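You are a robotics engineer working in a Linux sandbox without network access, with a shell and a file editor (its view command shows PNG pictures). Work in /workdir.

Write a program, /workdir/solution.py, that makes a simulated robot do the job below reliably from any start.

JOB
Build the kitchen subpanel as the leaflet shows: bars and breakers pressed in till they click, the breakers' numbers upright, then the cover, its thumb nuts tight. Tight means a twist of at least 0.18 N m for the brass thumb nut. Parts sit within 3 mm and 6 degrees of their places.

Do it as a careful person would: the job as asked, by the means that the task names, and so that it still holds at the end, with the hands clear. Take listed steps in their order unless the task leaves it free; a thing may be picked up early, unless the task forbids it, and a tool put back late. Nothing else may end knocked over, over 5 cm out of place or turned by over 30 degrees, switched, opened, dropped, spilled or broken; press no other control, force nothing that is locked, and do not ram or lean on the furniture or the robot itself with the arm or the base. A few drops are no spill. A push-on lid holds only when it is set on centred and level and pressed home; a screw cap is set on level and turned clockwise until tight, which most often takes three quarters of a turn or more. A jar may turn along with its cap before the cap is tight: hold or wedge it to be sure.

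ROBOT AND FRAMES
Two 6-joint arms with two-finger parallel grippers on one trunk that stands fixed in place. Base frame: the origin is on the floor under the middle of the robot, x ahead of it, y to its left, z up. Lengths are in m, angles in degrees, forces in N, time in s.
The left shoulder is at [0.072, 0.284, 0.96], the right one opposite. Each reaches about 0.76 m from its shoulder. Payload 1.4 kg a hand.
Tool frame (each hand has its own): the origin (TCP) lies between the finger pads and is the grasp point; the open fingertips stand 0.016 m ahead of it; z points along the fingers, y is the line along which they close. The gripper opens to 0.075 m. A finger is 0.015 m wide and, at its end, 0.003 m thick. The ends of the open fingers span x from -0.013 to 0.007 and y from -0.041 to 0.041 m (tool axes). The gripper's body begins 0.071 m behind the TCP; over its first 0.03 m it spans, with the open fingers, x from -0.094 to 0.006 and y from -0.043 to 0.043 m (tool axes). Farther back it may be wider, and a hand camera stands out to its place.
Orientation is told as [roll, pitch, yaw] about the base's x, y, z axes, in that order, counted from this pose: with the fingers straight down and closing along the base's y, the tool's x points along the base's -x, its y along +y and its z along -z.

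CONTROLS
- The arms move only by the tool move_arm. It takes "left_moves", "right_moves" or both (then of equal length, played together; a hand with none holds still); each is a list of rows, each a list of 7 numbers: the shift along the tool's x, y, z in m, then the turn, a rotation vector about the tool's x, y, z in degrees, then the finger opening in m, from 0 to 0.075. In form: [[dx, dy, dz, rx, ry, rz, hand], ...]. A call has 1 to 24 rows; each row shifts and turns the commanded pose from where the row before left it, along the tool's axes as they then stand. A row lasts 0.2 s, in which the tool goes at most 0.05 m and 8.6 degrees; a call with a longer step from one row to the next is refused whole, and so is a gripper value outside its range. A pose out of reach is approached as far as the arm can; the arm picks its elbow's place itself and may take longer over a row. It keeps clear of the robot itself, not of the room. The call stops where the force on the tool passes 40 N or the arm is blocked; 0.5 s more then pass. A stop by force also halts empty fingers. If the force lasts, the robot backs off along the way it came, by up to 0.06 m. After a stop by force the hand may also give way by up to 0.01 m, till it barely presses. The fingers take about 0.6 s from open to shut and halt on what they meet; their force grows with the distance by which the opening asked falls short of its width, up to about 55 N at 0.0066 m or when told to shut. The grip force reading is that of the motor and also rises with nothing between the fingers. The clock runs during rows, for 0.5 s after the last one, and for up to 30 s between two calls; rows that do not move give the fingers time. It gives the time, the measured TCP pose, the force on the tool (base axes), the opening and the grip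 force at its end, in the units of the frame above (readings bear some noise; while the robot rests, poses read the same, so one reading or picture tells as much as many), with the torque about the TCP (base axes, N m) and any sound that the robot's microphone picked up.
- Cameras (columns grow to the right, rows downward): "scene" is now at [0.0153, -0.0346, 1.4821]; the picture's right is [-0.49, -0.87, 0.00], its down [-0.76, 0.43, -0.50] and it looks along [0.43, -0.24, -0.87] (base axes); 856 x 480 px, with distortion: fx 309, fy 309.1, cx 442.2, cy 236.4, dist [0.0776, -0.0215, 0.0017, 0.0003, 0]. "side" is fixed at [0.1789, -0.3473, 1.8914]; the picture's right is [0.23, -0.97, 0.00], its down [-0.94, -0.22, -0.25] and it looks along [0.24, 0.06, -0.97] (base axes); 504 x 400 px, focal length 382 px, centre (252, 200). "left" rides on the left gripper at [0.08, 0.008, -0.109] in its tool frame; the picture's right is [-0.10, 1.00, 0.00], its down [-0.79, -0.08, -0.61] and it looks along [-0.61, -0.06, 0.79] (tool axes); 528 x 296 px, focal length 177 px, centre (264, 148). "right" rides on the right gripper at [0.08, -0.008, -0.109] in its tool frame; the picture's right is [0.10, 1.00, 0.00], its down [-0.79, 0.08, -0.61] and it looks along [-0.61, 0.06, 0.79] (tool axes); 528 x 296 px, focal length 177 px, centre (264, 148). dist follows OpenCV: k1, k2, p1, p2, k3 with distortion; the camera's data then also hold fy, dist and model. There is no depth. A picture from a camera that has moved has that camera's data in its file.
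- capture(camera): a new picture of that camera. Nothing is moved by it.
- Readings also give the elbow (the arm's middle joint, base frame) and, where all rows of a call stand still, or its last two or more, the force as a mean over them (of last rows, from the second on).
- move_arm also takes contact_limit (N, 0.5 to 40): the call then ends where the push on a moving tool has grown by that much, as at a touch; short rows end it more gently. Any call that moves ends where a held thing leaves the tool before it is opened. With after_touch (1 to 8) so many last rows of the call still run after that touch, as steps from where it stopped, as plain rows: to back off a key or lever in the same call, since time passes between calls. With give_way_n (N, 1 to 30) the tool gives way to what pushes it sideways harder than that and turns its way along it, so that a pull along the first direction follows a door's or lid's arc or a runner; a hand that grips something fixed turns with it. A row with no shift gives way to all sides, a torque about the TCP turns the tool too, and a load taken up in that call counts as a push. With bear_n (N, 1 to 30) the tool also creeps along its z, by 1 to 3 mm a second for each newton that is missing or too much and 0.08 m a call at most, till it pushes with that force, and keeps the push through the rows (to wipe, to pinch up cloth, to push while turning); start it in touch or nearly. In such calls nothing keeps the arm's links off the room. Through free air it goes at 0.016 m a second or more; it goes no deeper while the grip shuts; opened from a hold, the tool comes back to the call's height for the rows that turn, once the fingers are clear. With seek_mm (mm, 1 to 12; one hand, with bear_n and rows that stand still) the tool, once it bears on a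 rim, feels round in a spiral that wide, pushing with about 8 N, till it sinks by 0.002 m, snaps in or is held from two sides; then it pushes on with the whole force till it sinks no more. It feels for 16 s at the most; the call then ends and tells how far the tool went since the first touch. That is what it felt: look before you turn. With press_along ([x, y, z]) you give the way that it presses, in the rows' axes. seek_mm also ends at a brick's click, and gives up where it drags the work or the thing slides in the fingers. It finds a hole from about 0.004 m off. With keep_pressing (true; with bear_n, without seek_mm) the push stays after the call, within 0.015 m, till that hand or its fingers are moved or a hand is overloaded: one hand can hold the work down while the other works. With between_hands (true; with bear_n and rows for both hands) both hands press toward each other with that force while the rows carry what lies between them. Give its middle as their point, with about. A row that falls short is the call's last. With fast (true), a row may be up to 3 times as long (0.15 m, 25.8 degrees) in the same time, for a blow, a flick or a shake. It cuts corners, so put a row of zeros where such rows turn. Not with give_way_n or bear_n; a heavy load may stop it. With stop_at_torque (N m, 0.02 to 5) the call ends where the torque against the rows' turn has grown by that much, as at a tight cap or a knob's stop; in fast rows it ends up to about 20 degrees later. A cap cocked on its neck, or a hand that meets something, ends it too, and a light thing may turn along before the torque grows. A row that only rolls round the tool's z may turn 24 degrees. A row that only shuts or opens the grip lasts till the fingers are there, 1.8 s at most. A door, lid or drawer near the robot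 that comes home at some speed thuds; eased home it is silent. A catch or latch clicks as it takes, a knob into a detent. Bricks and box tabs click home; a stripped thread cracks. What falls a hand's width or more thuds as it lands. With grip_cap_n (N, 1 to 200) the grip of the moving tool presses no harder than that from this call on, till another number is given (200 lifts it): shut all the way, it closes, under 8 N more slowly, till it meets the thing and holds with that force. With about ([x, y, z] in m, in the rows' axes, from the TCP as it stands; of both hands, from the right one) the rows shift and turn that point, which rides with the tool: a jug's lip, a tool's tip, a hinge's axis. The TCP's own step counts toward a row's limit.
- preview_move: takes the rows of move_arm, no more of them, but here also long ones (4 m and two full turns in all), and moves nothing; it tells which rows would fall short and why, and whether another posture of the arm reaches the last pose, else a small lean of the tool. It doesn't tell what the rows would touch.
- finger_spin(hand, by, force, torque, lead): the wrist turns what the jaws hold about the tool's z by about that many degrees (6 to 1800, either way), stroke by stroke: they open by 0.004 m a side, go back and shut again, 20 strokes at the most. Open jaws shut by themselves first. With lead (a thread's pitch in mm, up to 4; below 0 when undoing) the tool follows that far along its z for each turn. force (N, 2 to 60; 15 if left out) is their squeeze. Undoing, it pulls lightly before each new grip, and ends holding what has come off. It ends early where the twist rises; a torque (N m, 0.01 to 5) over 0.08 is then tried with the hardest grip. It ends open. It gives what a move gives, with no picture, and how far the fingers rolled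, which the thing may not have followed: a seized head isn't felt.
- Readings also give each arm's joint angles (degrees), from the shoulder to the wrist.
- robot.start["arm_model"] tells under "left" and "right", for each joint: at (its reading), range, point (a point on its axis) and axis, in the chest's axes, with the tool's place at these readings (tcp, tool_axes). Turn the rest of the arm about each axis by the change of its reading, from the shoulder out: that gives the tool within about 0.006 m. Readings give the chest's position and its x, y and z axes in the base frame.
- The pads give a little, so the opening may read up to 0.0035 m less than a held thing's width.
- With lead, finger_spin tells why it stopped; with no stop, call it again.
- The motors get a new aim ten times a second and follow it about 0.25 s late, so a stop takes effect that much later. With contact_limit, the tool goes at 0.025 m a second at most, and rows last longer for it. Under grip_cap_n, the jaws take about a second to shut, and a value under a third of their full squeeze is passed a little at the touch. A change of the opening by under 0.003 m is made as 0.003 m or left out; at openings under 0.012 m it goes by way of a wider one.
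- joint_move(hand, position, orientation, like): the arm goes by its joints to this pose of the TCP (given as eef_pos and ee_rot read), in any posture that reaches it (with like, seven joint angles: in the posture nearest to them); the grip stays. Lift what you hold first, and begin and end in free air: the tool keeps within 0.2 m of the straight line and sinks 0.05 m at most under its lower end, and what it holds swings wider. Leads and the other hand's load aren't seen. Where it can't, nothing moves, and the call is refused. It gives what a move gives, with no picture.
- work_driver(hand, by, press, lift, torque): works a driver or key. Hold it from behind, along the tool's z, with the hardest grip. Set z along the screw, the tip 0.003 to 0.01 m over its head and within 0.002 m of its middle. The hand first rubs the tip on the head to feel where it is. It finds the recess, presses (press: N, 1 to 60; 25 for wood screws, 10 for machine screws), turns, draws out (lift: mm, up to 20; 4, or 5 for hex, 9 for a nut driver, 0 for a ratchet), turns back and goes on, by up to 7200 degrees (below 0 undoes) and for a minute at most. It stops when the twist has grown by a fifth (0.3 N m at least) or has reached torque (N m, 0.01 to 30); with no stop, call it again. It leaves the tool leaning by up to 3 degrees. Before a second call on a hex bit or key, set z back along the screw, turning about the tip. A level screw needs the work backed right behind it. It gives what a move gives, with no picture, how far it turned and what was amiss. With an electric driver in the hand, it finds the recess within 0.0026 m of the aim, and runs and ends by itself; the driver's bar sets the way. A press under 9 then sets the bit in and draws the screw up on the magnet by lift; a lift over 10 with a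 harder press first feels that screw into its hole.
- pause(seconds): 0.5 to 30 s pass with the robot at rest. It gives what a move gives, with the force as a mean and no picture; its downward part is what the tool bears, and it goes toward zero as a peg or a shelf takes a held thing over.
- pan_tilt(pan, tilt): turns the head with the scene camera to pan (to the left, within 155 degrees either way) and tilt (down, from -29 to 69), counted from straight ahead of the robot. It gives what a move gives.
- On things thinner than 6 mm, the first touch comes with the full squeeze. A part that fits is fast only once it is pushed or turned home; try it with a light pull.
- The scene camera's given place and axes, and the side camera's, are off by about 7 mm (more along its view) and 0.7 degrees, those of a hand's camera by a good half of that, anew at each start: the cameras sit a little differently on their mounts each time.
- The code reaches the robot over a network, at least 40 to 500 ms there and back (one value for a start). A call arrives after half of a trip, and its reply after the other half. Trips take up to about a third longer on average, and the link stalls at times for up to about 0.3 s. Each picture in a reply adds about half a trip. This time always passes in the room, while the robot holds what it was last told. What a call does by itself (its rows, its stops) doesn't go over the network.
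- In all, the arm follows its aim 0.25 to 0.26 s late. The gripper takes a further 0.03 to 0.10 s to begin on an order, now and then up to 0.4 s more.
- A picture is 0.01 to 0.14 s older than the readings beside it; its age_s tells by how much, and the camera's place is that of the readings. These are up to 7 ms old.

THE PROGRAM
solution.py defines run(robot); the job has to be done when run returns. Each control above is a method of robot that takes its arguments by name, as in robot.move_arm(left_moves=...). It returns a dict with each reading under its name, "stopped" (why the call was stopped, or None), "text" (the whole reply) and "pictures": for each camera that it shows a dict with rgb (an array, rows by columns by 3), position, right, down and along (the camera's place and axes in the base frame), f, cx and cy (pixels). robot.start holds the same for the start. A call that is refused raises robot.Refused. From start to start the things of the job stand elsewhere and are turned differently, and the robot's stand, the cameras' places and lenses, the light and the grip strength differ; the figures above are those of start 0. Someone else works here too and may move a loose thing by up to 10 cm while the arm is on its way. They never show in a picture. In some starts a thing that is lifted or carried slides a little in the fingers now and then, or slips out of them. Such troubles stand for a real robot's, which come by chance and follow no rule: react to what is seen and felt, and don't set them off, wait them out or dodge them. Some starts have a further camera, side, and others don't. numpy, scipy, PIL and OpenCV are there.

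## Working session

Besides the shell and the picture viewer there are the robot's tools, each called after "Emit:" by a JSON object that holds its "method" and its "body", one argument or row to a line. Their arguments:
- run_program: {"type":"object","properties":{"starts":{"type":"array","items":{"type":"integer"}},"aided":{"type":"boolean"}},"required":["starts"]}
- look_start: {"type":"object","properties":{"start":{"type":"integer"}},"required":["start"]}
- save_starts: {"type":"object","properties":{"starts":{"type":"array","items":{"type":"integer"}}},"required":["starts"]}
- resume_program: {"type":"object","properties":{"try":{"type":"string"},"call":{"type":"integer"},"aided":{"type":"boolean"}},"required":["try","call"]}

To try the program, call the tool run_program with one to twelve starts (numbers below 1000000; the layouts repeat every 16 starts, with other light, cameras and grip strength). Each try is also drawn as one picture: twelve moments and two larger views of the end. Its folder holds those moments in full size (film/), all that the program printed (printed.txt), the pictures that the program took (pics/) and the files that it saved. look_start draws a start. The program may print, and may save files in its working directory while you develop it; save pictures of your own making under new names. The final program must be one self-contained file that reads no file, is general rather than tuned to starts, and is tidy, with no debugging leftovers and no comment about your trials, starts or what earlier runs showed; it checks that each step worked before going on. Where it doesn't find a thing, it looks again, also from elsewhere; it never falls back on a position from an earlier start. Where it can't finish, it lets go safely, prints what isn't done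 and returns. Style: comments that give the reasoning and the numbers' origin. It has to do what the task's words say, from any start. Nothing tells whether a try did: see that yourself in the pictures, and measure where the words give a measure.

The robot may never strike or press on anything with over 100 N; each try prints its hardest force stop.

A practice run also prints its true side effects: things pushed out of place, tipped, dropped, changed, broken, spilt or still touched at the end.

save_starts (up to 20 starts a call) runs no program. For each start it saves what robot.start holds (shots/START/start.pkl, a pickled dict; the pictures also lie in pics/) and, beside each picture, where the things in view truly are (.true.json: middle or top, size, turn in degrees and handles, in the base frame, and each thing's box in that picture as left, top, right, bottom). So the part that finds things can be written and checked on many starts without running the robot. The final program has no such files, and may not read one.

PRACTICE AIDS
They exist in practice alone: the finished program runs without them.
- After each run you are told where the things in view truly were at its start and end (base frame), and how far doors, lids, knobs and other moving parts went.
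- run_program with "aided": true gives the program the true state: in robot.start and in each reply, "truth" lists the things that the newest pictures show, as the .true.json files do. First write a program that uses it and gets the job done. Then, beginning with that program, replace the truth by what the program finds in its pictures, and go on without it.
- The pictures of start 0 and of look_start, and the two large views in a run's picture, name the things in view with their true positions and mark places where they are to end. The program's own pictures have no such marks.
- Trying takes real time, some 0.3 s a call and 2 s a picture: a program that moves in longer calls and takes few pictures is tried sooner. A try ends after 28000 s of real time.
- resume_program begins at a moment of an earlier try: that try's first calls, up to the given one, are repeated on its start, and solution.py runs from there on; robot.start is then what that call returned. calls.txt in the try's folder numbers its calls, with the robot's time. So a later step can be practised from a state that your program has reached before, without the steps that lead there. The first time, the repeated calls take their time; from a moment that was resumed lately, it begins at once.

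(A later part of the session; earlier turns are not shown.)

```bash
cd /workdir && ls -la . src && wc -l src/*.py && cat src/kin.py src/cam.py src/shapes.py
```

```text
.:
total 82696
drwxr-xr-x  9 agent agent     4096 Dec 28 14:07 .
drwxr-xr-x 22 root  root      4096 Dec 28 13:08 ..
drwxr-xr-x  2 agent agent     4096 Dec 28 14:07 __pycache__
-rw-r--r--  1 agent agent     3064 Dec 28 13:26 ba0.py
-rw-r--r--  1 agent agent     8368 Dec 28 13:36 boxfits.pkl
-rw-r--r--  1 agent agent     8436 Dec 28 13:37 boxfits2.pkl
-rw-r--r--  1 agent agent     8436 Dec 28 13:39 boxfits3.pkl
-rw-r--r--  1 agent agent      922 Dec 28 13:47 brkviews.pkl
-rw-r--r--  1 agent agent     2733 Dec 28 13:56 dev.py
-rw-r--r--  1 agent agent 68934343 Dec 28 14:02 fingers.pkl
-rw-r--r--  1 agent agent     2063 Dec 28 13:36 fitbox.py
-rw-r--r--  1 agent agent     1034 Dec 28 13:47 fitbrk.py
-rw-r--r--  1 agent agent      797 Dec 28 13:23 mont.py
-rw-r--r--  1 agent agent     1305 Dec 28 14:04 mounts.pkl
drwxr-xr-x  2 agent agent     4096 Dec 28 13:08 pics
drwxr-xr-x 25 agent agent     4096 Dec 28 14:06 runs
drwxr-xr-x 18 agent agent     4096 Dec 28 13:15 shots
-rw-r--r--  1 agent agent     1235 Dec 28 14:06 solution.py
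drwxr-xr-x  3 agent agent     4096 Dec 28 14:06 src
drwxr-xr-x  3 agent agent     4096 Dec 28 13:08 start0
-rw-r--r--  1 agent agent     2539 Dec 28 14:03 t1.py
-rw-r--r--  1 agent agent      514 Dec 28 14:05 t2.py
-rw-r--r--  1 agent agent      520 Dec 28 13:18 t_kin.py
-rw-r--r--  1 agent agent 15614777 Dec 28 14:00 tri.pkl
-rw-r--r--  1 agent agent      260 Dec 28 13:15 up.py
drwxr-xr-x  2 agent agent     4096 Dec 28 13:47 v
-rw-r--r--  1 agent agent      849 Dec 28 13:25 zoom.py

src:
total 84
drwxr-xr-x 3 agent agent 4096 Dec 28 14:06 .
drwxr-xr-x 9 agent agent 4096 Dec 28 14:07 ..
drwxr-xr-x 2 agent agent 4096 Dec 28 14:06 __pycache__
-rw-r--r-- 1 agent agent 5740 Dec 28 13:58 arm.py
-rw-r--r-- 1 agent agent 1806 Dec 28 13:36 cam.py
-rw-r--r-- 1 agent agent 7258 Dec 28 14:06 cell.py
-rw-r--r-- 1 agent agent 8527 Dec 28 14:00 edges.py
-rw-r--r-- 1 agent agent 3849 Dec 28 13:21 explore.py
-rw-r--r-- 1 agent agent 3747 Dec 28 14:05 hand.py
-rw-r--r-- 1 agent agent 3210 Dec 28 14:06 kin.py
-rw-r--r-- 1 agent agent 3081 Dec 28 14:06 lab.py
-rw-r--r-- 1 agent agent 2842 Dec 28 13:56 parts.py
-rw-r--r-- 1 agent agent 5763 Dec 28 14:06 room.py
-rw-r--r-- 1 agent agent 6931 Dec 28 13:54 shapes.py
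-rw-r--r-- 1 agent agent  789 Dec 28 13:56 tap.py
  109 src/arm.py
   42 src/cam.py
  145 src/cell.py
  148 src/edges.py
   69 src/explore.py
   58 src/hand.py
   99 src/kin.py
   46 src/lab.py
   50 src/parts.py
  100 src/room.py
  119 src/shapes.py
   18 src/tap.py
 1003 total
import numpy as np
import cv2
import scipy.linalg
from scipy.spatial.transform import Rotation

rad = np.radians


def rot(axis, angle):
    """Rotation matrix (or a stack of them) about axis 0, 1 or 2."""
    angle = np.asarray(angle, float)
    R = np.zeros(angle.shape + (3, 3))
    i, j = (axis + 1) % 3, (axis + 2) % 3
    R[..., axis, axis] = 1
    R[..., i, i] = R[..., j, j] = np.cos(angle)
    R[..., j, i] = np.sin(angle)
    R[..., i, j] = -np.sin(angle)
    return R


def pose(p=(0, 0, 0), R=None):
    p = np.asarray(p, float)
    R = np.eye(3) if R is None else np.asarray(R, float)
    T = np.zeros(np.broadcast_shapes(p.shape[:-1], R.shape[:-2]) + (4, 4))
    T[..., :3, :3], T[..., :3, 3], T[..., 3, 3] = R, p, 1
    return T


def inv(T):
    Rt = np.swapaxes(T[..., :3, :3], -1, -2)
    return pose(-(Rt @ T[..., :3, 3:])[..., 0], Rt)


def apply(T, P):
    return np.asarray(P, float) @ np.swapaxes(T[..., :3, :3], -1, -2) + (T[:3, 3] if T.ndim == 2 else T[..., None, :3, 3])


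def expm(v):
    return cv2.Rodrigues(np.asarray(v, float))[0]


def logm(R):
    return Rotation.from_matrix(R).as_rotvec()


def twist(v):
    return pose(v[:3], expm(v[3:6]))


DOWN = np.diag([-1.0, 1.0, -1.0])
BASE = {"left": np.array([0.06, 0.3, 0.96]), "right": np.array([0.06, -0.3, 0.96])}
SHOULDER, UPPER, FORE, WRIST, HAND, CRANK = 0.02, 0.264, (0.245, 0.06), 0.074, 0.1663, 0.044
LOW = rad([-148, -88, -88, -178, -88, -118])
HIGH = rad([148, 118, 85, -2, 88, 118])


def joints_of(hand, reading):
    q = np.asarray(reading, float)
    s = 1 if hand == "right" else -1
    return rad([s * q[0], q[1], q[3] - 90, q[4] - 90, -s * (q[5] - 90), -s * q[6]])


def chain(hand, a):
    """Frames of the six joints and of the tool."""
    a = np.asarray(a, float)
    steps = [(BASE[hand], 2), ((SHOULDER, 0, 0), 1), ((0, 0, UPPER), 1), ((FORE[0], 0, FORE[1]), 1),
             ((0, 0, -WRIST), 0), ((0, 0, 0), 2)]
    T, out = np.eye(4), []
    for k, (p, axis) in enumerate(steps):
        T = T @ pose(p, rot(axis, a[..., k]))
        out.append(T)
    return out + [T @ pose((-CRANK, 0, -HAND), DOWN)]


def forward(hand, a):
    return chain(hand, a)[-1]


def inverse(hand, T):
    """Joint angles for tool poses, and the reach left over in m (below 0: out of reach)."""
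    R = T[..., :3, :3] @ DOWN
    W = T[..., :3, 3] + R @ np.array([CRANK, 0, HAND]) - BASE[hand]
    a1 = np.arctan2(W[..., 1], W[..., 0])
    M = rot(2, -a1) @ R
    a5 = -np.arcsin(np.clip(M[..., 1, 2], -1, 1))
    phi = np.arctan2(M[..., 0, 2], M[..., 2, 2])
    a6 = np.arctan2(M[..., 1, 0], M[..., 1, 1])
    r = np.hypot(W[..., 0], W[..., 1]) - SHOULDER + WRIST * np.sin(phi)
    z = W[..., 2] + WRIST * np.cos(phi)
    fore, d = np.hypot(*FORE), np.hypot(r, z)
    bend = np.arccos(np.clip((d * d - UPPER ** 2 - fore ** 2) / (2 * UPPER * fore), -1, 1))
    a2 = np.arctan2(r, z) - np.arctan2(fore * np.sin(bend), UPPER + fore * np.cos(bend))
    a3 = bend - np.arctan2(*FORE)
    return np.stack([a1, a2, a3, phi - a2 - a3, a5, a6], -1), UPPER + fore - d


def tool_pose(reply, hand):
    R = Rotation.from_euler("xyz", reply[hand + "_ee_rot"], degrees=True).as_matrix() @ DOWN
    return pose(reply[hand + "_eef_pos"], R)
from kin import *


class Camera:
    """A picture with its lens and its pose T (camera to base)."""

    def __init__(self, picture):
        self.rgb = picture["rgb"]
        u, _, v = np.linalg.svd(np.c_[picture["right"], picture["down"], picture["along"]])
        self.T = pose(picture["position"], u @ v)
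        self.f = np.array([picture["f"], picture.get("fy", picture["f"])], float)
        self.c = np.array([picture["cx"], picture["cy"]], float) - 0.5
        self.dist = np.array(picture.get("dist", np.zeros(5)), float)
        self.h, self.w = self.rgb.shape[:2]
        self.image = self.rgb.astype(np.float32)
        self.hidden = np.zeros((self.h, self.w), np.float32)

    def pixels(self, Q):
        """Pixels of points given in the camera's own frame."""
        z = np.maximum(Q[..., 2], 1e-3)
        x, y = Q[..., 0] / z, Q[..., 1] / z
        if self.dist.any():
            k1, k2, p1, p2, k3 = self.dist
            r2 = np.minimum(x * x + y * y, 3.5)
            g = 1 + r2 * (k1 + r2 * (k2 + r2 * k3))
            x, y = x * g + 2 * p1 * x * y + p2 * (r2 + 2 * x * x), y * g + 2 * p2 * x * y + p1 * (r2 + 2 * y * y)
        return np.stack([x, y], -1) * self.f + self.c

    def project(self, P):
        return self.pixels(apply(inv(self.T), P))

    def rays(self, uv):
        """Directions in the base frame through pixels."""
        uv = np.asarray(uv, float)
        xy = (uv - self.c) / self.f
        if self.dist.any():
            xy = cv2.undistortPoints(xy.reshape(-1, 1, 2), np.eye(3), self.dist).reshape(uv.shape)
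        return np.concatenate([xy, np.ones(uv.shape[:-1] + (1,))], -1) @ self.T[:3, :3].T

    def on_plane(self, uv, z):
        d = self.rays(uv)
        return self.T[:3, 3] + d * ((z - self.T[2, 3]) / np.minimum(d[..., 2], -1e-3))[..., None]
from cam import *

# Typical colours (RGB) of top-lit faces; they only give each edge its expected contrast.
PAINT = dict(bench=(135, 112, 88), steel=(140, 145, 155), wall=(105, 110, 120), floor=(85, 88, 95), black=(55, 55, 57),
             copper=(215, 125, 70), body=(68, 68, 70), red=(190, 60, 60), blue=(60, 100, 170), green=(60, 130, 65),
             white=(205, 205, 200), brass=(190, 150, 50), tin=(170, 170, 172), yellow=(215, 170, 30), hole=(45, 40, 35))
PAINTS = list(PAINT)
COLOURS = np.array(list(PAINT.values()), float)


def block(paint, x, y, z, axis=-1):
    """A box by its spans in mm (one number: that far either way); with axis, the cylinder inside it."""
    spans = np.array([(-s, s) if np.isscalar(s) else sorted(s) for s in (x, y, z)]) / 1000
    return spans[:, 0], spans[:, 1], PAINTS.index(paint), axis


def disc(paint, x, y, r, z):
    return block(paint, (x - r, x + r), (y - r, y + r), z, 2)


def frame(paint, x, y, z, width):
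    """Four blocks that make a rim with these outer spans."""
    (x0, x1), (y0, y1) = [(-s, s) if np.isscalar(s) else sorted(s) for s in (x, y)]
    return [block(paint, (x0, x0 + width), (y0, y1), z), block(paint, (x1 - width, x1), (y0, y1), z),
            block(paint, (x0 + width, x1 - width), (y0, y0 + width), z),
            block(paint, (x0 + width, x1 - width), (y1 - width, y1), z)]


class Shape:
    """A rigid thing made of blocks, with points along the edges that a camera can see."""

    def __init__(self, blocks, step=0.003):
        self.lo, self.hi, self.paint, self.axis = (np.array(v) for v in zip(*blocks))
        self.low, self.high = self.lo.min(0), self.hi.max(0)
        points, tangents, across, owner = [], [], [], []
        for n, (lo, hi, _, axis) in enumerate(blocks):
            for k in range(3) if axis < 0 else [axis]:
                i, j = (k + 1) % 3, (k + 2) % 3
                I, J, K = np.eye(3)[[i, j, k]]
                if axis < 0:
                    count = int((hi[k] - lo[k]) / step + 0.25)
                    rows = [(a * I + b * J + (lo[k] + (hi[k] - lo[k]) * (m + 0.5) / count) * K, K, I)
                            for m in range(count) for a in (lo[i], hi[i]) for b in (lo[j], hi[j])]
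                else:
                    r, mid = (hi[i] - lo[i]) / 2, (lo + hi) / 2 * (1 - K)
                    turns = np.linspace(0, 2 * np.pi, max(8, int(2 * np.pi * r / step)), endpoint=False)
                    rows = [(mid + r * (np.cos(a) * I + np.sin(a) * J) + h * K, np.cos(a) * J - np.sin(a) * I, K)
                            for a in turns for h in ([lo[k], hi[k]] if hi[k] - lo[k] > 0.0012 else [hi[k]])]
                for p, t, u in rows:
                    points.append(p), tangents.append(t), across.append(u), owner.append(n)
        P, D, U = np.array(points), np.array(tangents), np.array(across)
        # An edge is real where the four quadrants around it are neither all filled nor one flat face of one paint.
        V = np.cross(D, U)
        q = np.array([self.paint_at(P + 4e-5 * (a * U + b * V)) for a, b in ((1, 1), (1, -1), (-1, -1), (-1, 1))])
        flat = ((q[0] == q[1]) & (q[2] == q[3])) | ((q[0] == q[3]) & (q[1] == q[2]))
        keep = ~flat & (q < 0).any(0)
        keep &= np.isin(np.arange(len(P)), np.unique(np.c_[P * 2000, np.abs(D) * 9].round(), axis=0, return_index=True)[1])
        self.points, self.tangents, self.owner = P[keep], D[keep], np.array(owner)[keep]

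    def paint_at(self, P):
        out = np.full(len(P), -1)
        for lo, hi, paint, axis in zip(self.lo, self.hi, self.paint, self.axis):
            u = np.abs(2 * P - lo - hi) / (hi - lo)
            inside = (u < 1).all(1)
            if axis >= 0:
                inside &= (u * u).sum(1) - u[:, axis] ** 2 < 1
            out[inside] = paint
        return out

    def edges(self, eye):
        """Edge points with their directions, and the outlines of upright cylinders as seen from eye."""
        P, D, owner = [self.points], [self.tangents], [self.owner]
        for n in np.nonzero((self.axis == 2) & (self.hi[:, 2] - self.lo[:, 2] > 0.004))[0]:
            lo, hi = self.lo[n], self.hi[n]
            mid, r = (lo + hi) / 2, (hi[0] - lo[0]) / 2
            d = eye[:2] - mid[:2]
            half = np.arccos(min(1.0, r / np.linalg.norm(d)))
            for a in np.arctan2(d[1], d[0]) + np.array([-half, half]):
                z = np.arange(lo[2] + 0.002, hi[2] - 0.001, 0.002)
                P.append(np.c_[np.tile(mid[:2] + r * np.array([np.cos(a), np.sin(a)]), (len(z), 1)), z])
                D.append(np.tile([0.0, 0, 1], (len(z), 1))), owner.append(np.full(len(z), n))
        return np.concatenate(P), np.concatenate(D), np.concatenate(owner)

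    def cast(self, origin, rays):
        """Per ray: the distance to the first block, its paint and the normal there."""
        dist, paint, normal = np.full(len(rays), np.inf), np.full(len(rays), -1), np.zeros(rays.shape)
        w = 1 / np.where(np.abs(rays) < 1e-9, 1e-9, rays)
        a, b = (self.low - origin) * w, (self.high - origin) * w
        near = np.nonzero(np.maximum(np.minimum(a, b).max(1), 0) < np.maximum(a, b).min(1))[0]
        if not len(near):
            return dist, paint, normal
        d, w = rays[near], w[near]
        a, b = (self.lo - origin)[:, None] * w, (self.hi - origin)[:, None] * w
        enter, leave = np.minimum(a, b), np.maximum(a, b)
        for n in np.nonzero(self.axis >= 0)[0]:
            ij = [k for k in range(3) if k != self.axis[n]]
            o, r = (origin - (self.lo[n] + self.hi[n]) / 2)[ij], (self.hi[n] - self.lo[n])[ij[0]] / 2
            A, B = (d[:, ij] ** 2).sum(1) + 1e-12, d[:, ij] @ o
            root = B * B - A * (o @ o - r * r)
            s = np.where(root > 0, np.sqrt(np.abs(root)), -1.0)
            enter[n][:, ij], leave[n][:, ij] = ((-B - s) / A)[:, None], ((-B + s) / A)[:, None]
        t = np.maximum(np.maximum(enter[..., 0], enter[..., 1]), enter[..., 2])
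        t[(t > np.minimum(np.minimum(leave[..., 0], leave[..., 1]), leave[..., 2])) | (t < 0)] = np.inf
        first, rows = t.argmin(0), np.arange(len(near))
        face = enter[first, rows].argmax(1)
        dist[near], paint[near] = t[first, rows], self.paint[first]
        normal[near, face] = -np.sign(d[rows, face])
        return dist, paint, normal


def cast(origin, rays, things, bench):
    """Casts rays into (shape, pose) pairs on the bench: distance, paint, upward part of the normal, index of the thing."""
    dist = np.where(rays[:, 2] < 0, (bench - 0.002 - origin[2]) / np.minimum(rays[:, 2], -1e-9), 9.0)
    paint, up, which = np.zeros(len(rays), int), np.ones(len(rays)), np.full(len(rays), -1)
    for k, (shape, T) in enumerate(things):
        t, p, n = shape.cast((origin - T[:3, 3]) @ T[:3, :3], rays @ T[:3, :3])
        hit = t < dist
        dist[hit], paint[hit], up[hit], which[hit] = t[hit], p[hit], n[hit] @ T[2, :3], k
    return dist, paint, up, which
```

```bash
cd /workdir && cat src/edges.py src/hand.py src/parts.py
```

```text
from shapes import *


def sample(image, uv):
    """Bilinear samples of an image at pixel positions."""
    flat = np.asarray(uv, np.float32).reshape(-1, 2)
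    padded = np.zeros(((len(flat) // 1024 + 1) * 1024, 2), np.float32)
    padded[:len(flat)] = flat
    out = cv2.remap(image, padded.reshape(-1, 1024, 2), None, cv2.INTER_LINEAR, borderMode=cv2.BORDER_REPLICATE)
    return out.reshape(len(padded), -1)[:len(flat)].reshape(uv.shape[:-1] + image.shape[2:])


class Edges:
    """The visible edge points of some of the things in a picture, and how they move with the poses."""

    def __init__(self, cam, things, tracked, bench):
        eye, found = cam.T[:3, 3], []
        for k in tracked:
            shape, T = things[k]
            P, D, owner = shape.edges(apply(inv(T), eye))
            found.append((P, apply(T, P), D @ T[:3, :3].T, np.full(len(P), k), owner))
        P, X, D, which, owner = (np.concatenate(v) for v in zip(*found))
        Q = apply(inv(cam.T), X)
        uv = cam.pixels(Q)
        t = cam.project(X + 0.001 * D) - uv
        length = np.linalg.norm(t, axis=1) + 1e-9
        ok = (Q[:, 2] > 0.03) & (uv > 3).all(1) & (uv < (cam.w - 4, cam.h - 4)).all(1)
        ok &= length > 0.3 * 0.001 * cam.f[0] / np.maximum(Q[:, 2], 0.03)
        ok[ok] = sample(cam.hidden, uv[ok]) == 0
        rays = X[ok] - eye
        reach = np.linalg.norm(rays, axis=1)
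        ok[ok] = cast(eye, rays / reach[:, None], things, bench)[0] > reach - 0.0008
        self.cam, self.things = cam, things
        self.P, self.Q, self.uv, self.which, self.owner = P[ok], Q[ok], uv[ok], which[ok], owner[ok]
        self.tangent = t[ok] / length[ok, None]
        self.normal = self.tangent[:, ::-1] * (-1, 1)
        self.count = len(self.uv)
        if self.count:
            sides, paints = [], []
            for s in (-0.6, 0.6):
                _, paint, up, _ = cast(eye, cam.rays(self.uv + s * self.normal), things, bench)
                sides.append(COLOURS[paint] * (0.62 + 0.38 * np.maximum(up, 0))[:, None]), paints.append(paint)
            self.paints, self.sides = np.array(paints).T, np.stack(sides, 1)
            # Light changes a face's brightness by a third or so, its hue hardly: trust the hue part of a contrast more.
            contrast = sides[1] - sides[0]
            grey = contrast.mean(1, keepdims=True)
            doubt = 0.3 * np.hypot(sides[0].mean(1), sides[1].mean(1))[:, None]
            trust = grey ** 2 / (grey ** 2 + doubt ** 2)
            expected = 2.5 * (contrast - grey) + grey * trust
            size = np.linalg.norm(expected, axis=1, keepdims=True) + 1e-6
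            self.expected, self.sure = expected / size, (size ** 2 / (size ** 2 + 15 ** 2))[:, 0]

    def slopes(self, moved):
        """Pixels across each edge per twist: six columns for the camera, then six for each moved thing."""
        g = np.stack([((self.cam.pixels(self.Q + 1e-5 * e) - self.uv) * self.normal).sum(1) / 1e-5 for e in np.eye(3)], 1)
        columns = [-g, -np.cross(self.Q, g)]
        for k in moved:
            h = g @ (self.cam.T[:3, :3].T @ self.things[k][1][:3, :3]) * (self.which == k)[:, None]
            columns += [h, np.cross(self.P, h)]
        return np.concatenate(columns, 1)

    def responses(self, reach):
        """How much the picture looks like each edge at half-pixel steps across it."""
        s = np.arange(-2 * reach - 2, 2 * reach + 3) / 2
        at = self.uv[:, None] + s[:, None] * self.normal[:, None]
        lines = [sample(self.cam.image, at + k * self.tangent[:, None]) for k in (-1.2, 0, 1.2)]
        profile = sum(lines) / 3
        g = (profile[:, 3:-1] - profile[:, 1:-3]) * 0.6 + (profile[:, 4:] - profile[:, :-4]) * 0.2
        lengthwise = np.linalg.norm((lines[2] - lines[0])[:, 2:-2], axis=2) / 2.4
        g = 2 * g - g.mean(2, keepdims=True)
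        size = np.linalg.norm(g, axis=2)
        signed = np.maximum((g * self.expected[:, None]).sum(2), 0)
        strength = self.sure[:, None] * signed + (1 - self.sure[:, None]) * 0.7 * size
        strength *= size ** 2 / (size ** 2 + 3 * lengthwise ** 2 + 1)
        outside = (at < 0).any(2) | (at > (self.cam.w - 1, self.cam.h - 1)).any(2) | (sample(self.cam.hidden, at) > 0)
        strength[outside[:, 2:-2]] = 0
        return strength

    def peaks(self, reach):
        """Per edge: the offset (pixels) of the best nearby response, and a weight from 0 to 1 for its clearness."""
        r = self.responses(reach + 1)
        mid = r[:, 1:-1]
        s = (np.arange(mid.shape[1]) - (mid.shape[1] - 1) / 2) / 2
        score = np.where((mid >= r[:, :-2]) & (mid > r[:, 2:]), mid / (mid + 12) * np.exp(-0.5 * (s / (0.6 * reach)) ** 2), 0)
        k, rows = score.argmax(1), np.arange(self.count)
        a, b, c = r[rows, k], r[rows, k + 1], r[rows, k + 2]
        offset = s[k] + 0.25 * (a - c) / np.minimum(a - 2 * b + c, -1e-6)
        good = score[rows, k] > 0
        return np.where(good, offset, 0), good * b * b / (b * b + 8 ** 2)


def search(table, slopes, mean, root, rng):
    """The twist mean + root @ z, z standard normal, that puts the edges on the best responses."""
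    table = table / (table + 10)
    peak = np.maximum(table - cv2.blur(table, (13, 1)), 0)
    gain = 1 / np.sqrt(len(table)) * 6
    A, b, rows = (2 * slopes @ root).T.astype(np.float32), 2 * slopes @ mean + (table.shape[1] - 1) / 2, np.arange(len(table))
    pixels = np.sqrt((A ** 2).mean(1)) / 2 + 1e-6
    # Directions that move the edges alike are mixed, so that the steps stay even in the picture.
    spread, axes = np.linalg.eigh(A @ A.T / 4 / len(table))
    z = np.r_[np.zeros((1, len(pixels))), rng.normal(size=(3000, len(pixels)))]
    for blur in (3.0, 2.2, 1.6, 1.2, 0.8, 0.6, 0.4):
        smooth = np.pad(cv2.GaussianBlur(peak, (0, 1), blur * 1.5) * (1 + blur), ((0, 0), (1, 1)))
        cells = np.clip(z.astype(np.float32) @ A + (b + 1.5).astype(np.float32), 0, smooth.shape[1] - 1).astype(np.int32)
        score = gain * smooth.ravel()[cells + rows * smooth.shape[1]].sum(1) - 0.5 * (z * z).sum(1)
        best = z[np.argsort(-score)[:60]]
        steps = rng.normal(size=(1200, len(pixels))) * np.minimum(0.4 * blur / np.sqrt(np.abs(spread) + 1e-9), 0.3) @ axes.T
        z = np.r_[best, np.tile(best, (20, 1)) + steps]
    return mean + root @ best[0]


class Fit:
    """Moves the camera and the moved things (indices) till the tracked things' edges lie on the picture's.

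    root: the prior's spread; the twists of camera and things are root @ z with z standard normal."""

    def __init__(self, cam, things, tracked, moved, root, bench, wide=True):
        rng = np.random.default_rng(0)
        start, self.things = (cam.T, list(things)), list(things)
        self.x, self.count, self.share = np.zeros(len(root)), 0, np.zeros(len(things))
        self.spread = root @ root.T
        for stage, reach in enumerate(([None, None] if wide else [3]) + [2, 2, 1.5]):
            e = Edges(cam, self.things, tracked, bench)
            if e.count < 8:
                break
            J = e.slopes(moved)
            if reach is None:
                some = rng.permutation(e.count)[:500]
                width = int(np.clip(3 * np.percentile(np.linalg.norm(J @ root, axis=1), 80), 3, 30))
                if stage == 1 and np.abs(J @ self.x).max() < 4:
                    continue
                self.x = self.x + search(e.responses(width)[some].astype(np.float32), J[some], -self.x, root, rng)
            else:
                offset, clear = e.peaks(reach)
                A, b, x = J @ root, offset + J @ self.x, self.x
                for scale in (0.5 * reach, 0.35 * reach, 0.3 * reach):
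                    miss = b - J @ x
                    w = clear / (1 + (miss / scale) ** 2) ** 2
                    # Neighbouring points share their errors: count each as good to one pixel only.
                    H = A.T @ (A * w[:, None]) + np.eye(A.shape[1])
                    x = root @ np.linalg.solve(H, A.T @ (w * b))
                self.x, self.spread, self.count, self.edges = x, root @ np.linalg.solve(H, root.T), e.count, e
                self.miss, self.weight = b - J @ x, w
                hit = clear * (np.abs(self.miss) < 1)
                self.share = np.bincount(e.which, hit, len(things)) / np.maximum(np.bincount(e.which, minlength=len(things)), 1)
            cam.T = start[0] @ twist(self.x[:6])
            for n, k in enumerate(moved):
                self.things[k] = (things[k][0], things[k][1] @ twist(self.x[6 * n + 6:6 * n + 12]))
from edges import *

# A finger from tip to root: z, its x span and its thickness (tool axes, m), measured in pictures of the gripper.
FINGER = np.array([(16, -6, 5.5, 2.6), (5, -15.5, 6, 4.4), (-10, -29, 6, 7.8), (-25, -42, 6, 12.8), (-45, -62, 6, 22),
                   (-58, -80, 6, 29), (-72, -94, 6, 29)]) / 1000
# A finger's outline as its own camera sees it: up the inner edge, over the tip, down the outer edge (x, y from the pad, z).
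OUTLINE = np.array([(-42.2, 1.8, -25), (-28.7, 0.8, -10), (-15.4, 0, 5), (-5.8, 0, 15), (4.4, 0.2, 16), (5.5, 2.5, 15.5),
                    (5.6, 4.3, 6), (4.6, 7.3, -8), (5.8, 12.6, -25)]) / 1000


def mount(hand):
    """The hand camera's nominal pose in the tool frame."""
    s = 1 if hand == "right" else -1
    u, _, v = np.linalg.svd([[0.0975 * s, -0.787, -0.6093], [0.9952, 0.077 * s, 0.0597 * s], [0, -0.612, 0.7908]])
    return pose((0.08, -0.008 * s, -0.109), u @ v)


def hide_gripper(cam, to_tool, width):
    """Marks the pixels that the gripper covers in its own camera's picture."""
    mask, back = np.zeros((cam.h, cam.w), np.uint8), inv(to_tool)
    solids = [[(x, y, z) for x in (-0.094, 0.006) for y in (-0.045, 0.045) for z in (-0.068, -0.1)],
              [(x, y, z) for x in (-0.094, 0.006) for y in (-width / 2 - 0.029, 0.047 - width / 2) for z in (-0.058, -0.072)]]
    for side in (-1, 1):
        rings = [[(x, side * (width / 2 + y), z) for x in (x0, x1) for y in (0, thick)] for z, x0, x1, thick in FINGER]
        solids += [a + b for a, b in zip(rings, rings[1:])]
    for corners in solids:
        cv2.fillConvexPoly(mask, cv2.convexHull(cam.pixels(apply(back, corners)).round().astype(np.int32)), 1)
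    mask[235:] = 1
    cam.hidden = cv2.dilate(mask, np.ones((5, 5), np.uint8)).astype(np.float32)


def true_mount(hand, cams, width):
    """The camera's true pose in the tool frame. The fingers are what stays put and dark over its pictures."""
    grey = np.sort([cam.rgb.mean(2, dtype=np.float32) for cam in cams], 0)[len(cams) // 2:].mean(0)
    along = np.array([np.linspace(a, b, 11) for a, b in zip(OUTLINE, OUTLINE[1:])]) + (0, width / 2, 0)
    P, ahead = along[:, 1::2].reshape(-1, 3), along[:, 2::2].reshape(-1, 3)
    P, tangent = np.r_[P, P * (1, -1, 1)], np.r_[ahead - P, (P - ahead) * (1, -1, 1)] * 0.01
    nominal, x, spread = mount(hand), np.zeros(6), np.array([0.004] * 3 + [0.003] * 3)

    def pixels(points, x):
        return cams[0].pixels(apply(inv(nominal @ twist(x)), points))

    normal = (pixels(P + tangent, x) - pixels(P, x))[:, ::-1] * (1, -1)
    normal /= np.linalg.norm(normal, axis=1, keepdims=True)
    # First the best of all shifts up to 13 mm, on a blurred picture; then least squares on the sharp one.
    shifts = np.stack(np.meshgrid(*[np.arange(-9, 10) * 0.0015] * 3), -1).reshape(-1, 1, 3)
    uv, soft = cams[0].pixels(apply(inv(nominal), P) - shifts), cv2.GaussianBlur(np.log(grey + 20), (0, 0), 1.2)
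    x[:3] = shifts[np.tanh(3 * (sample(soft, uv + 1.5 * normal) - sample(soft, uv - 1.5 * normal))).sum(1).argmax(), 0]
    for reach in (3, 2, 2, 2):
        uv, s = pixels(P, x), np.arange(-reach, reach + 0.1, 0.25)
        at = uv[:, None] + s[:, None] * normal[:, None]
        rise = sample(grey, at + 0.7 * normal[:, None]) - sample(grey, at - 0.7 * normal[:, None])
        top = np.maximum(rise - 0.5 * rise.max(1, keepdims=True), 0)
        miss = (top * s).sum(1) / (top.sum(1) + 1e-9)
        w = np.clip(rise.max(1) / 20, 0, 1) ** 2 / (0.5 ** 2 + miss ** 2)
        J = np.array([((pixels(P, x + 1e-5 * e) - uv) * normal).sum(1) / 1e-5 for e in np.eye(6)]).T
        x += np.linalg.solve(J.T @ (J * w[:, None]) + np.diag(spread ** -2), J.T @ (w * miss) - x / spread ** 2)
    return nominal @ twist(x)
from hand import *

# The box, measured in close pictures (mm). Its frame: middle of its foot, x away from the robot, y to the left.
PITCH, TRAY_FLOOR, POCKET_FLOOR, RIM = 25.4, 14, 22, 62
STUDS = [(x, y) for x in (82, -82) for y in (132, -132)]
POCKETS = [(68, 0, 50), (-68, 58, 35), (-68, -58, 35)]  # middle, and half the length of its bar


def box_blocks():
    blocks = frame("wall", 100, 150, (0, RIM - 0.1), 3) + frame("steel", 100, 150, (RIM - 0.1, RIM), 3)
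    blocks += [block("floor", 97, 147, (0, 3)), block("black", 43, 131.6, (3, TRAY_FLOOR))]
    blocks += frame("black", 43, 131.6, (TRAY_FLOOR, 17.5), 4.4) + frame("black", 43, 131.6, (17.5, 20.3), 0.6)
    for x, y in STUDS:
        sx, sy = np.sign(x), np.sign(y)
        blocks += [block("steel", (67 * sx, 97 * sx), (117 * sy, 147 * sy), (RIM - 2, RIM)), disc("tin", x, y, 2.8, (RIM, 78))]
    for x, y, half in POCKETS:
        xs, ys = (x - 10.8, x + 10.8), (y - half - 4, y + half + 4)
        blocks += [block("black", xs, ys, (3, POCKET_FLOOR))]
        blocks += frame("black", xs, ys, (POCKET_FLOOR, 24.5), 3.3) + frame("black", xs, ys, (24.5, 27.5), 0.6)
    blocks += [block("copper", (3.8, 24.2), 125.4, (TRAY_FLOOR, TRAY_FLOOR + 0.3))]
    return blocks + [block("copper", 22.5, (y - 0.8, y + 0.8), (TRAY_FLOOR, 26.7)) for y in (np.arange(10) - 4.5) * PITCH]


BOX = Shape(box_blocks(), 0.004)


def breaker_blocks(paint, poles):
    """A breaker in its own frame: middle of its foot, x from the toggle towards the number."""
    half, toggle = poles * PITCH / 2 - 0.4, 5.3 + (poles - 1) * PITCH / 2
    return [block("body", 38, half, (0, 44.3)), block(paint, 20, half, (44.3, 60.3)),
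            block("black", (-12.8, -5.6), toggle, (60.3, 68.3))] + [
        disc("brass", -29, (k - (poles - 1) / 2) * PITCH, 3.5, (44.3, 44.8)) for k in range(poles)]


def bar_blocks(paint, half):
    return [block("black", 7, half, (0, 7)), block(paint, 7, half, (7, 23))]


def cover_blocks():
    blocks = [block("steel", (22.3 * s, 100 * s), 150, (0, 2)) for s in (-1, 1)]
    blocks += [block("steel", 22.3, (128.7 * s, 150 * s), (0, 2)) for s in (-1, 1)]
    blocks += [block("body", (34.5 * s, 45.5 * s), 24.5, (2, 19.5)) for s in (-1, 1)]
    blocks += [block("yellow", (58, 88), 55, (2, 2.1)), block("white", (-88, -58), 55, (2, 2.1))]
    return blocks + [disc("bench", x, y, 3.8, (2, 2.1)) for x, y in STUDS]


SHAPES = {"ground bar": Shape(bar_blocks("brass", 50), 0.002), "neutral bar": Shape(bar_blocks("tin", 35), 0.002),
          "green breaker": Shape(breaker_blocks("green", 2), 0.002), "cover": Shape(cover_blocks(), 0.004),
          "thumb nut": Shape([disc("brass", 0, 0, 13, (0, 15)), disc("hole", 0, 0, 2.7, (15, 15.1))], 0.0015)}
SHAPES.update({paint + " breaker": Shape(breaker_blocks(paint, 1), 0.002) for paint in ("red", "blue", "white")})
```

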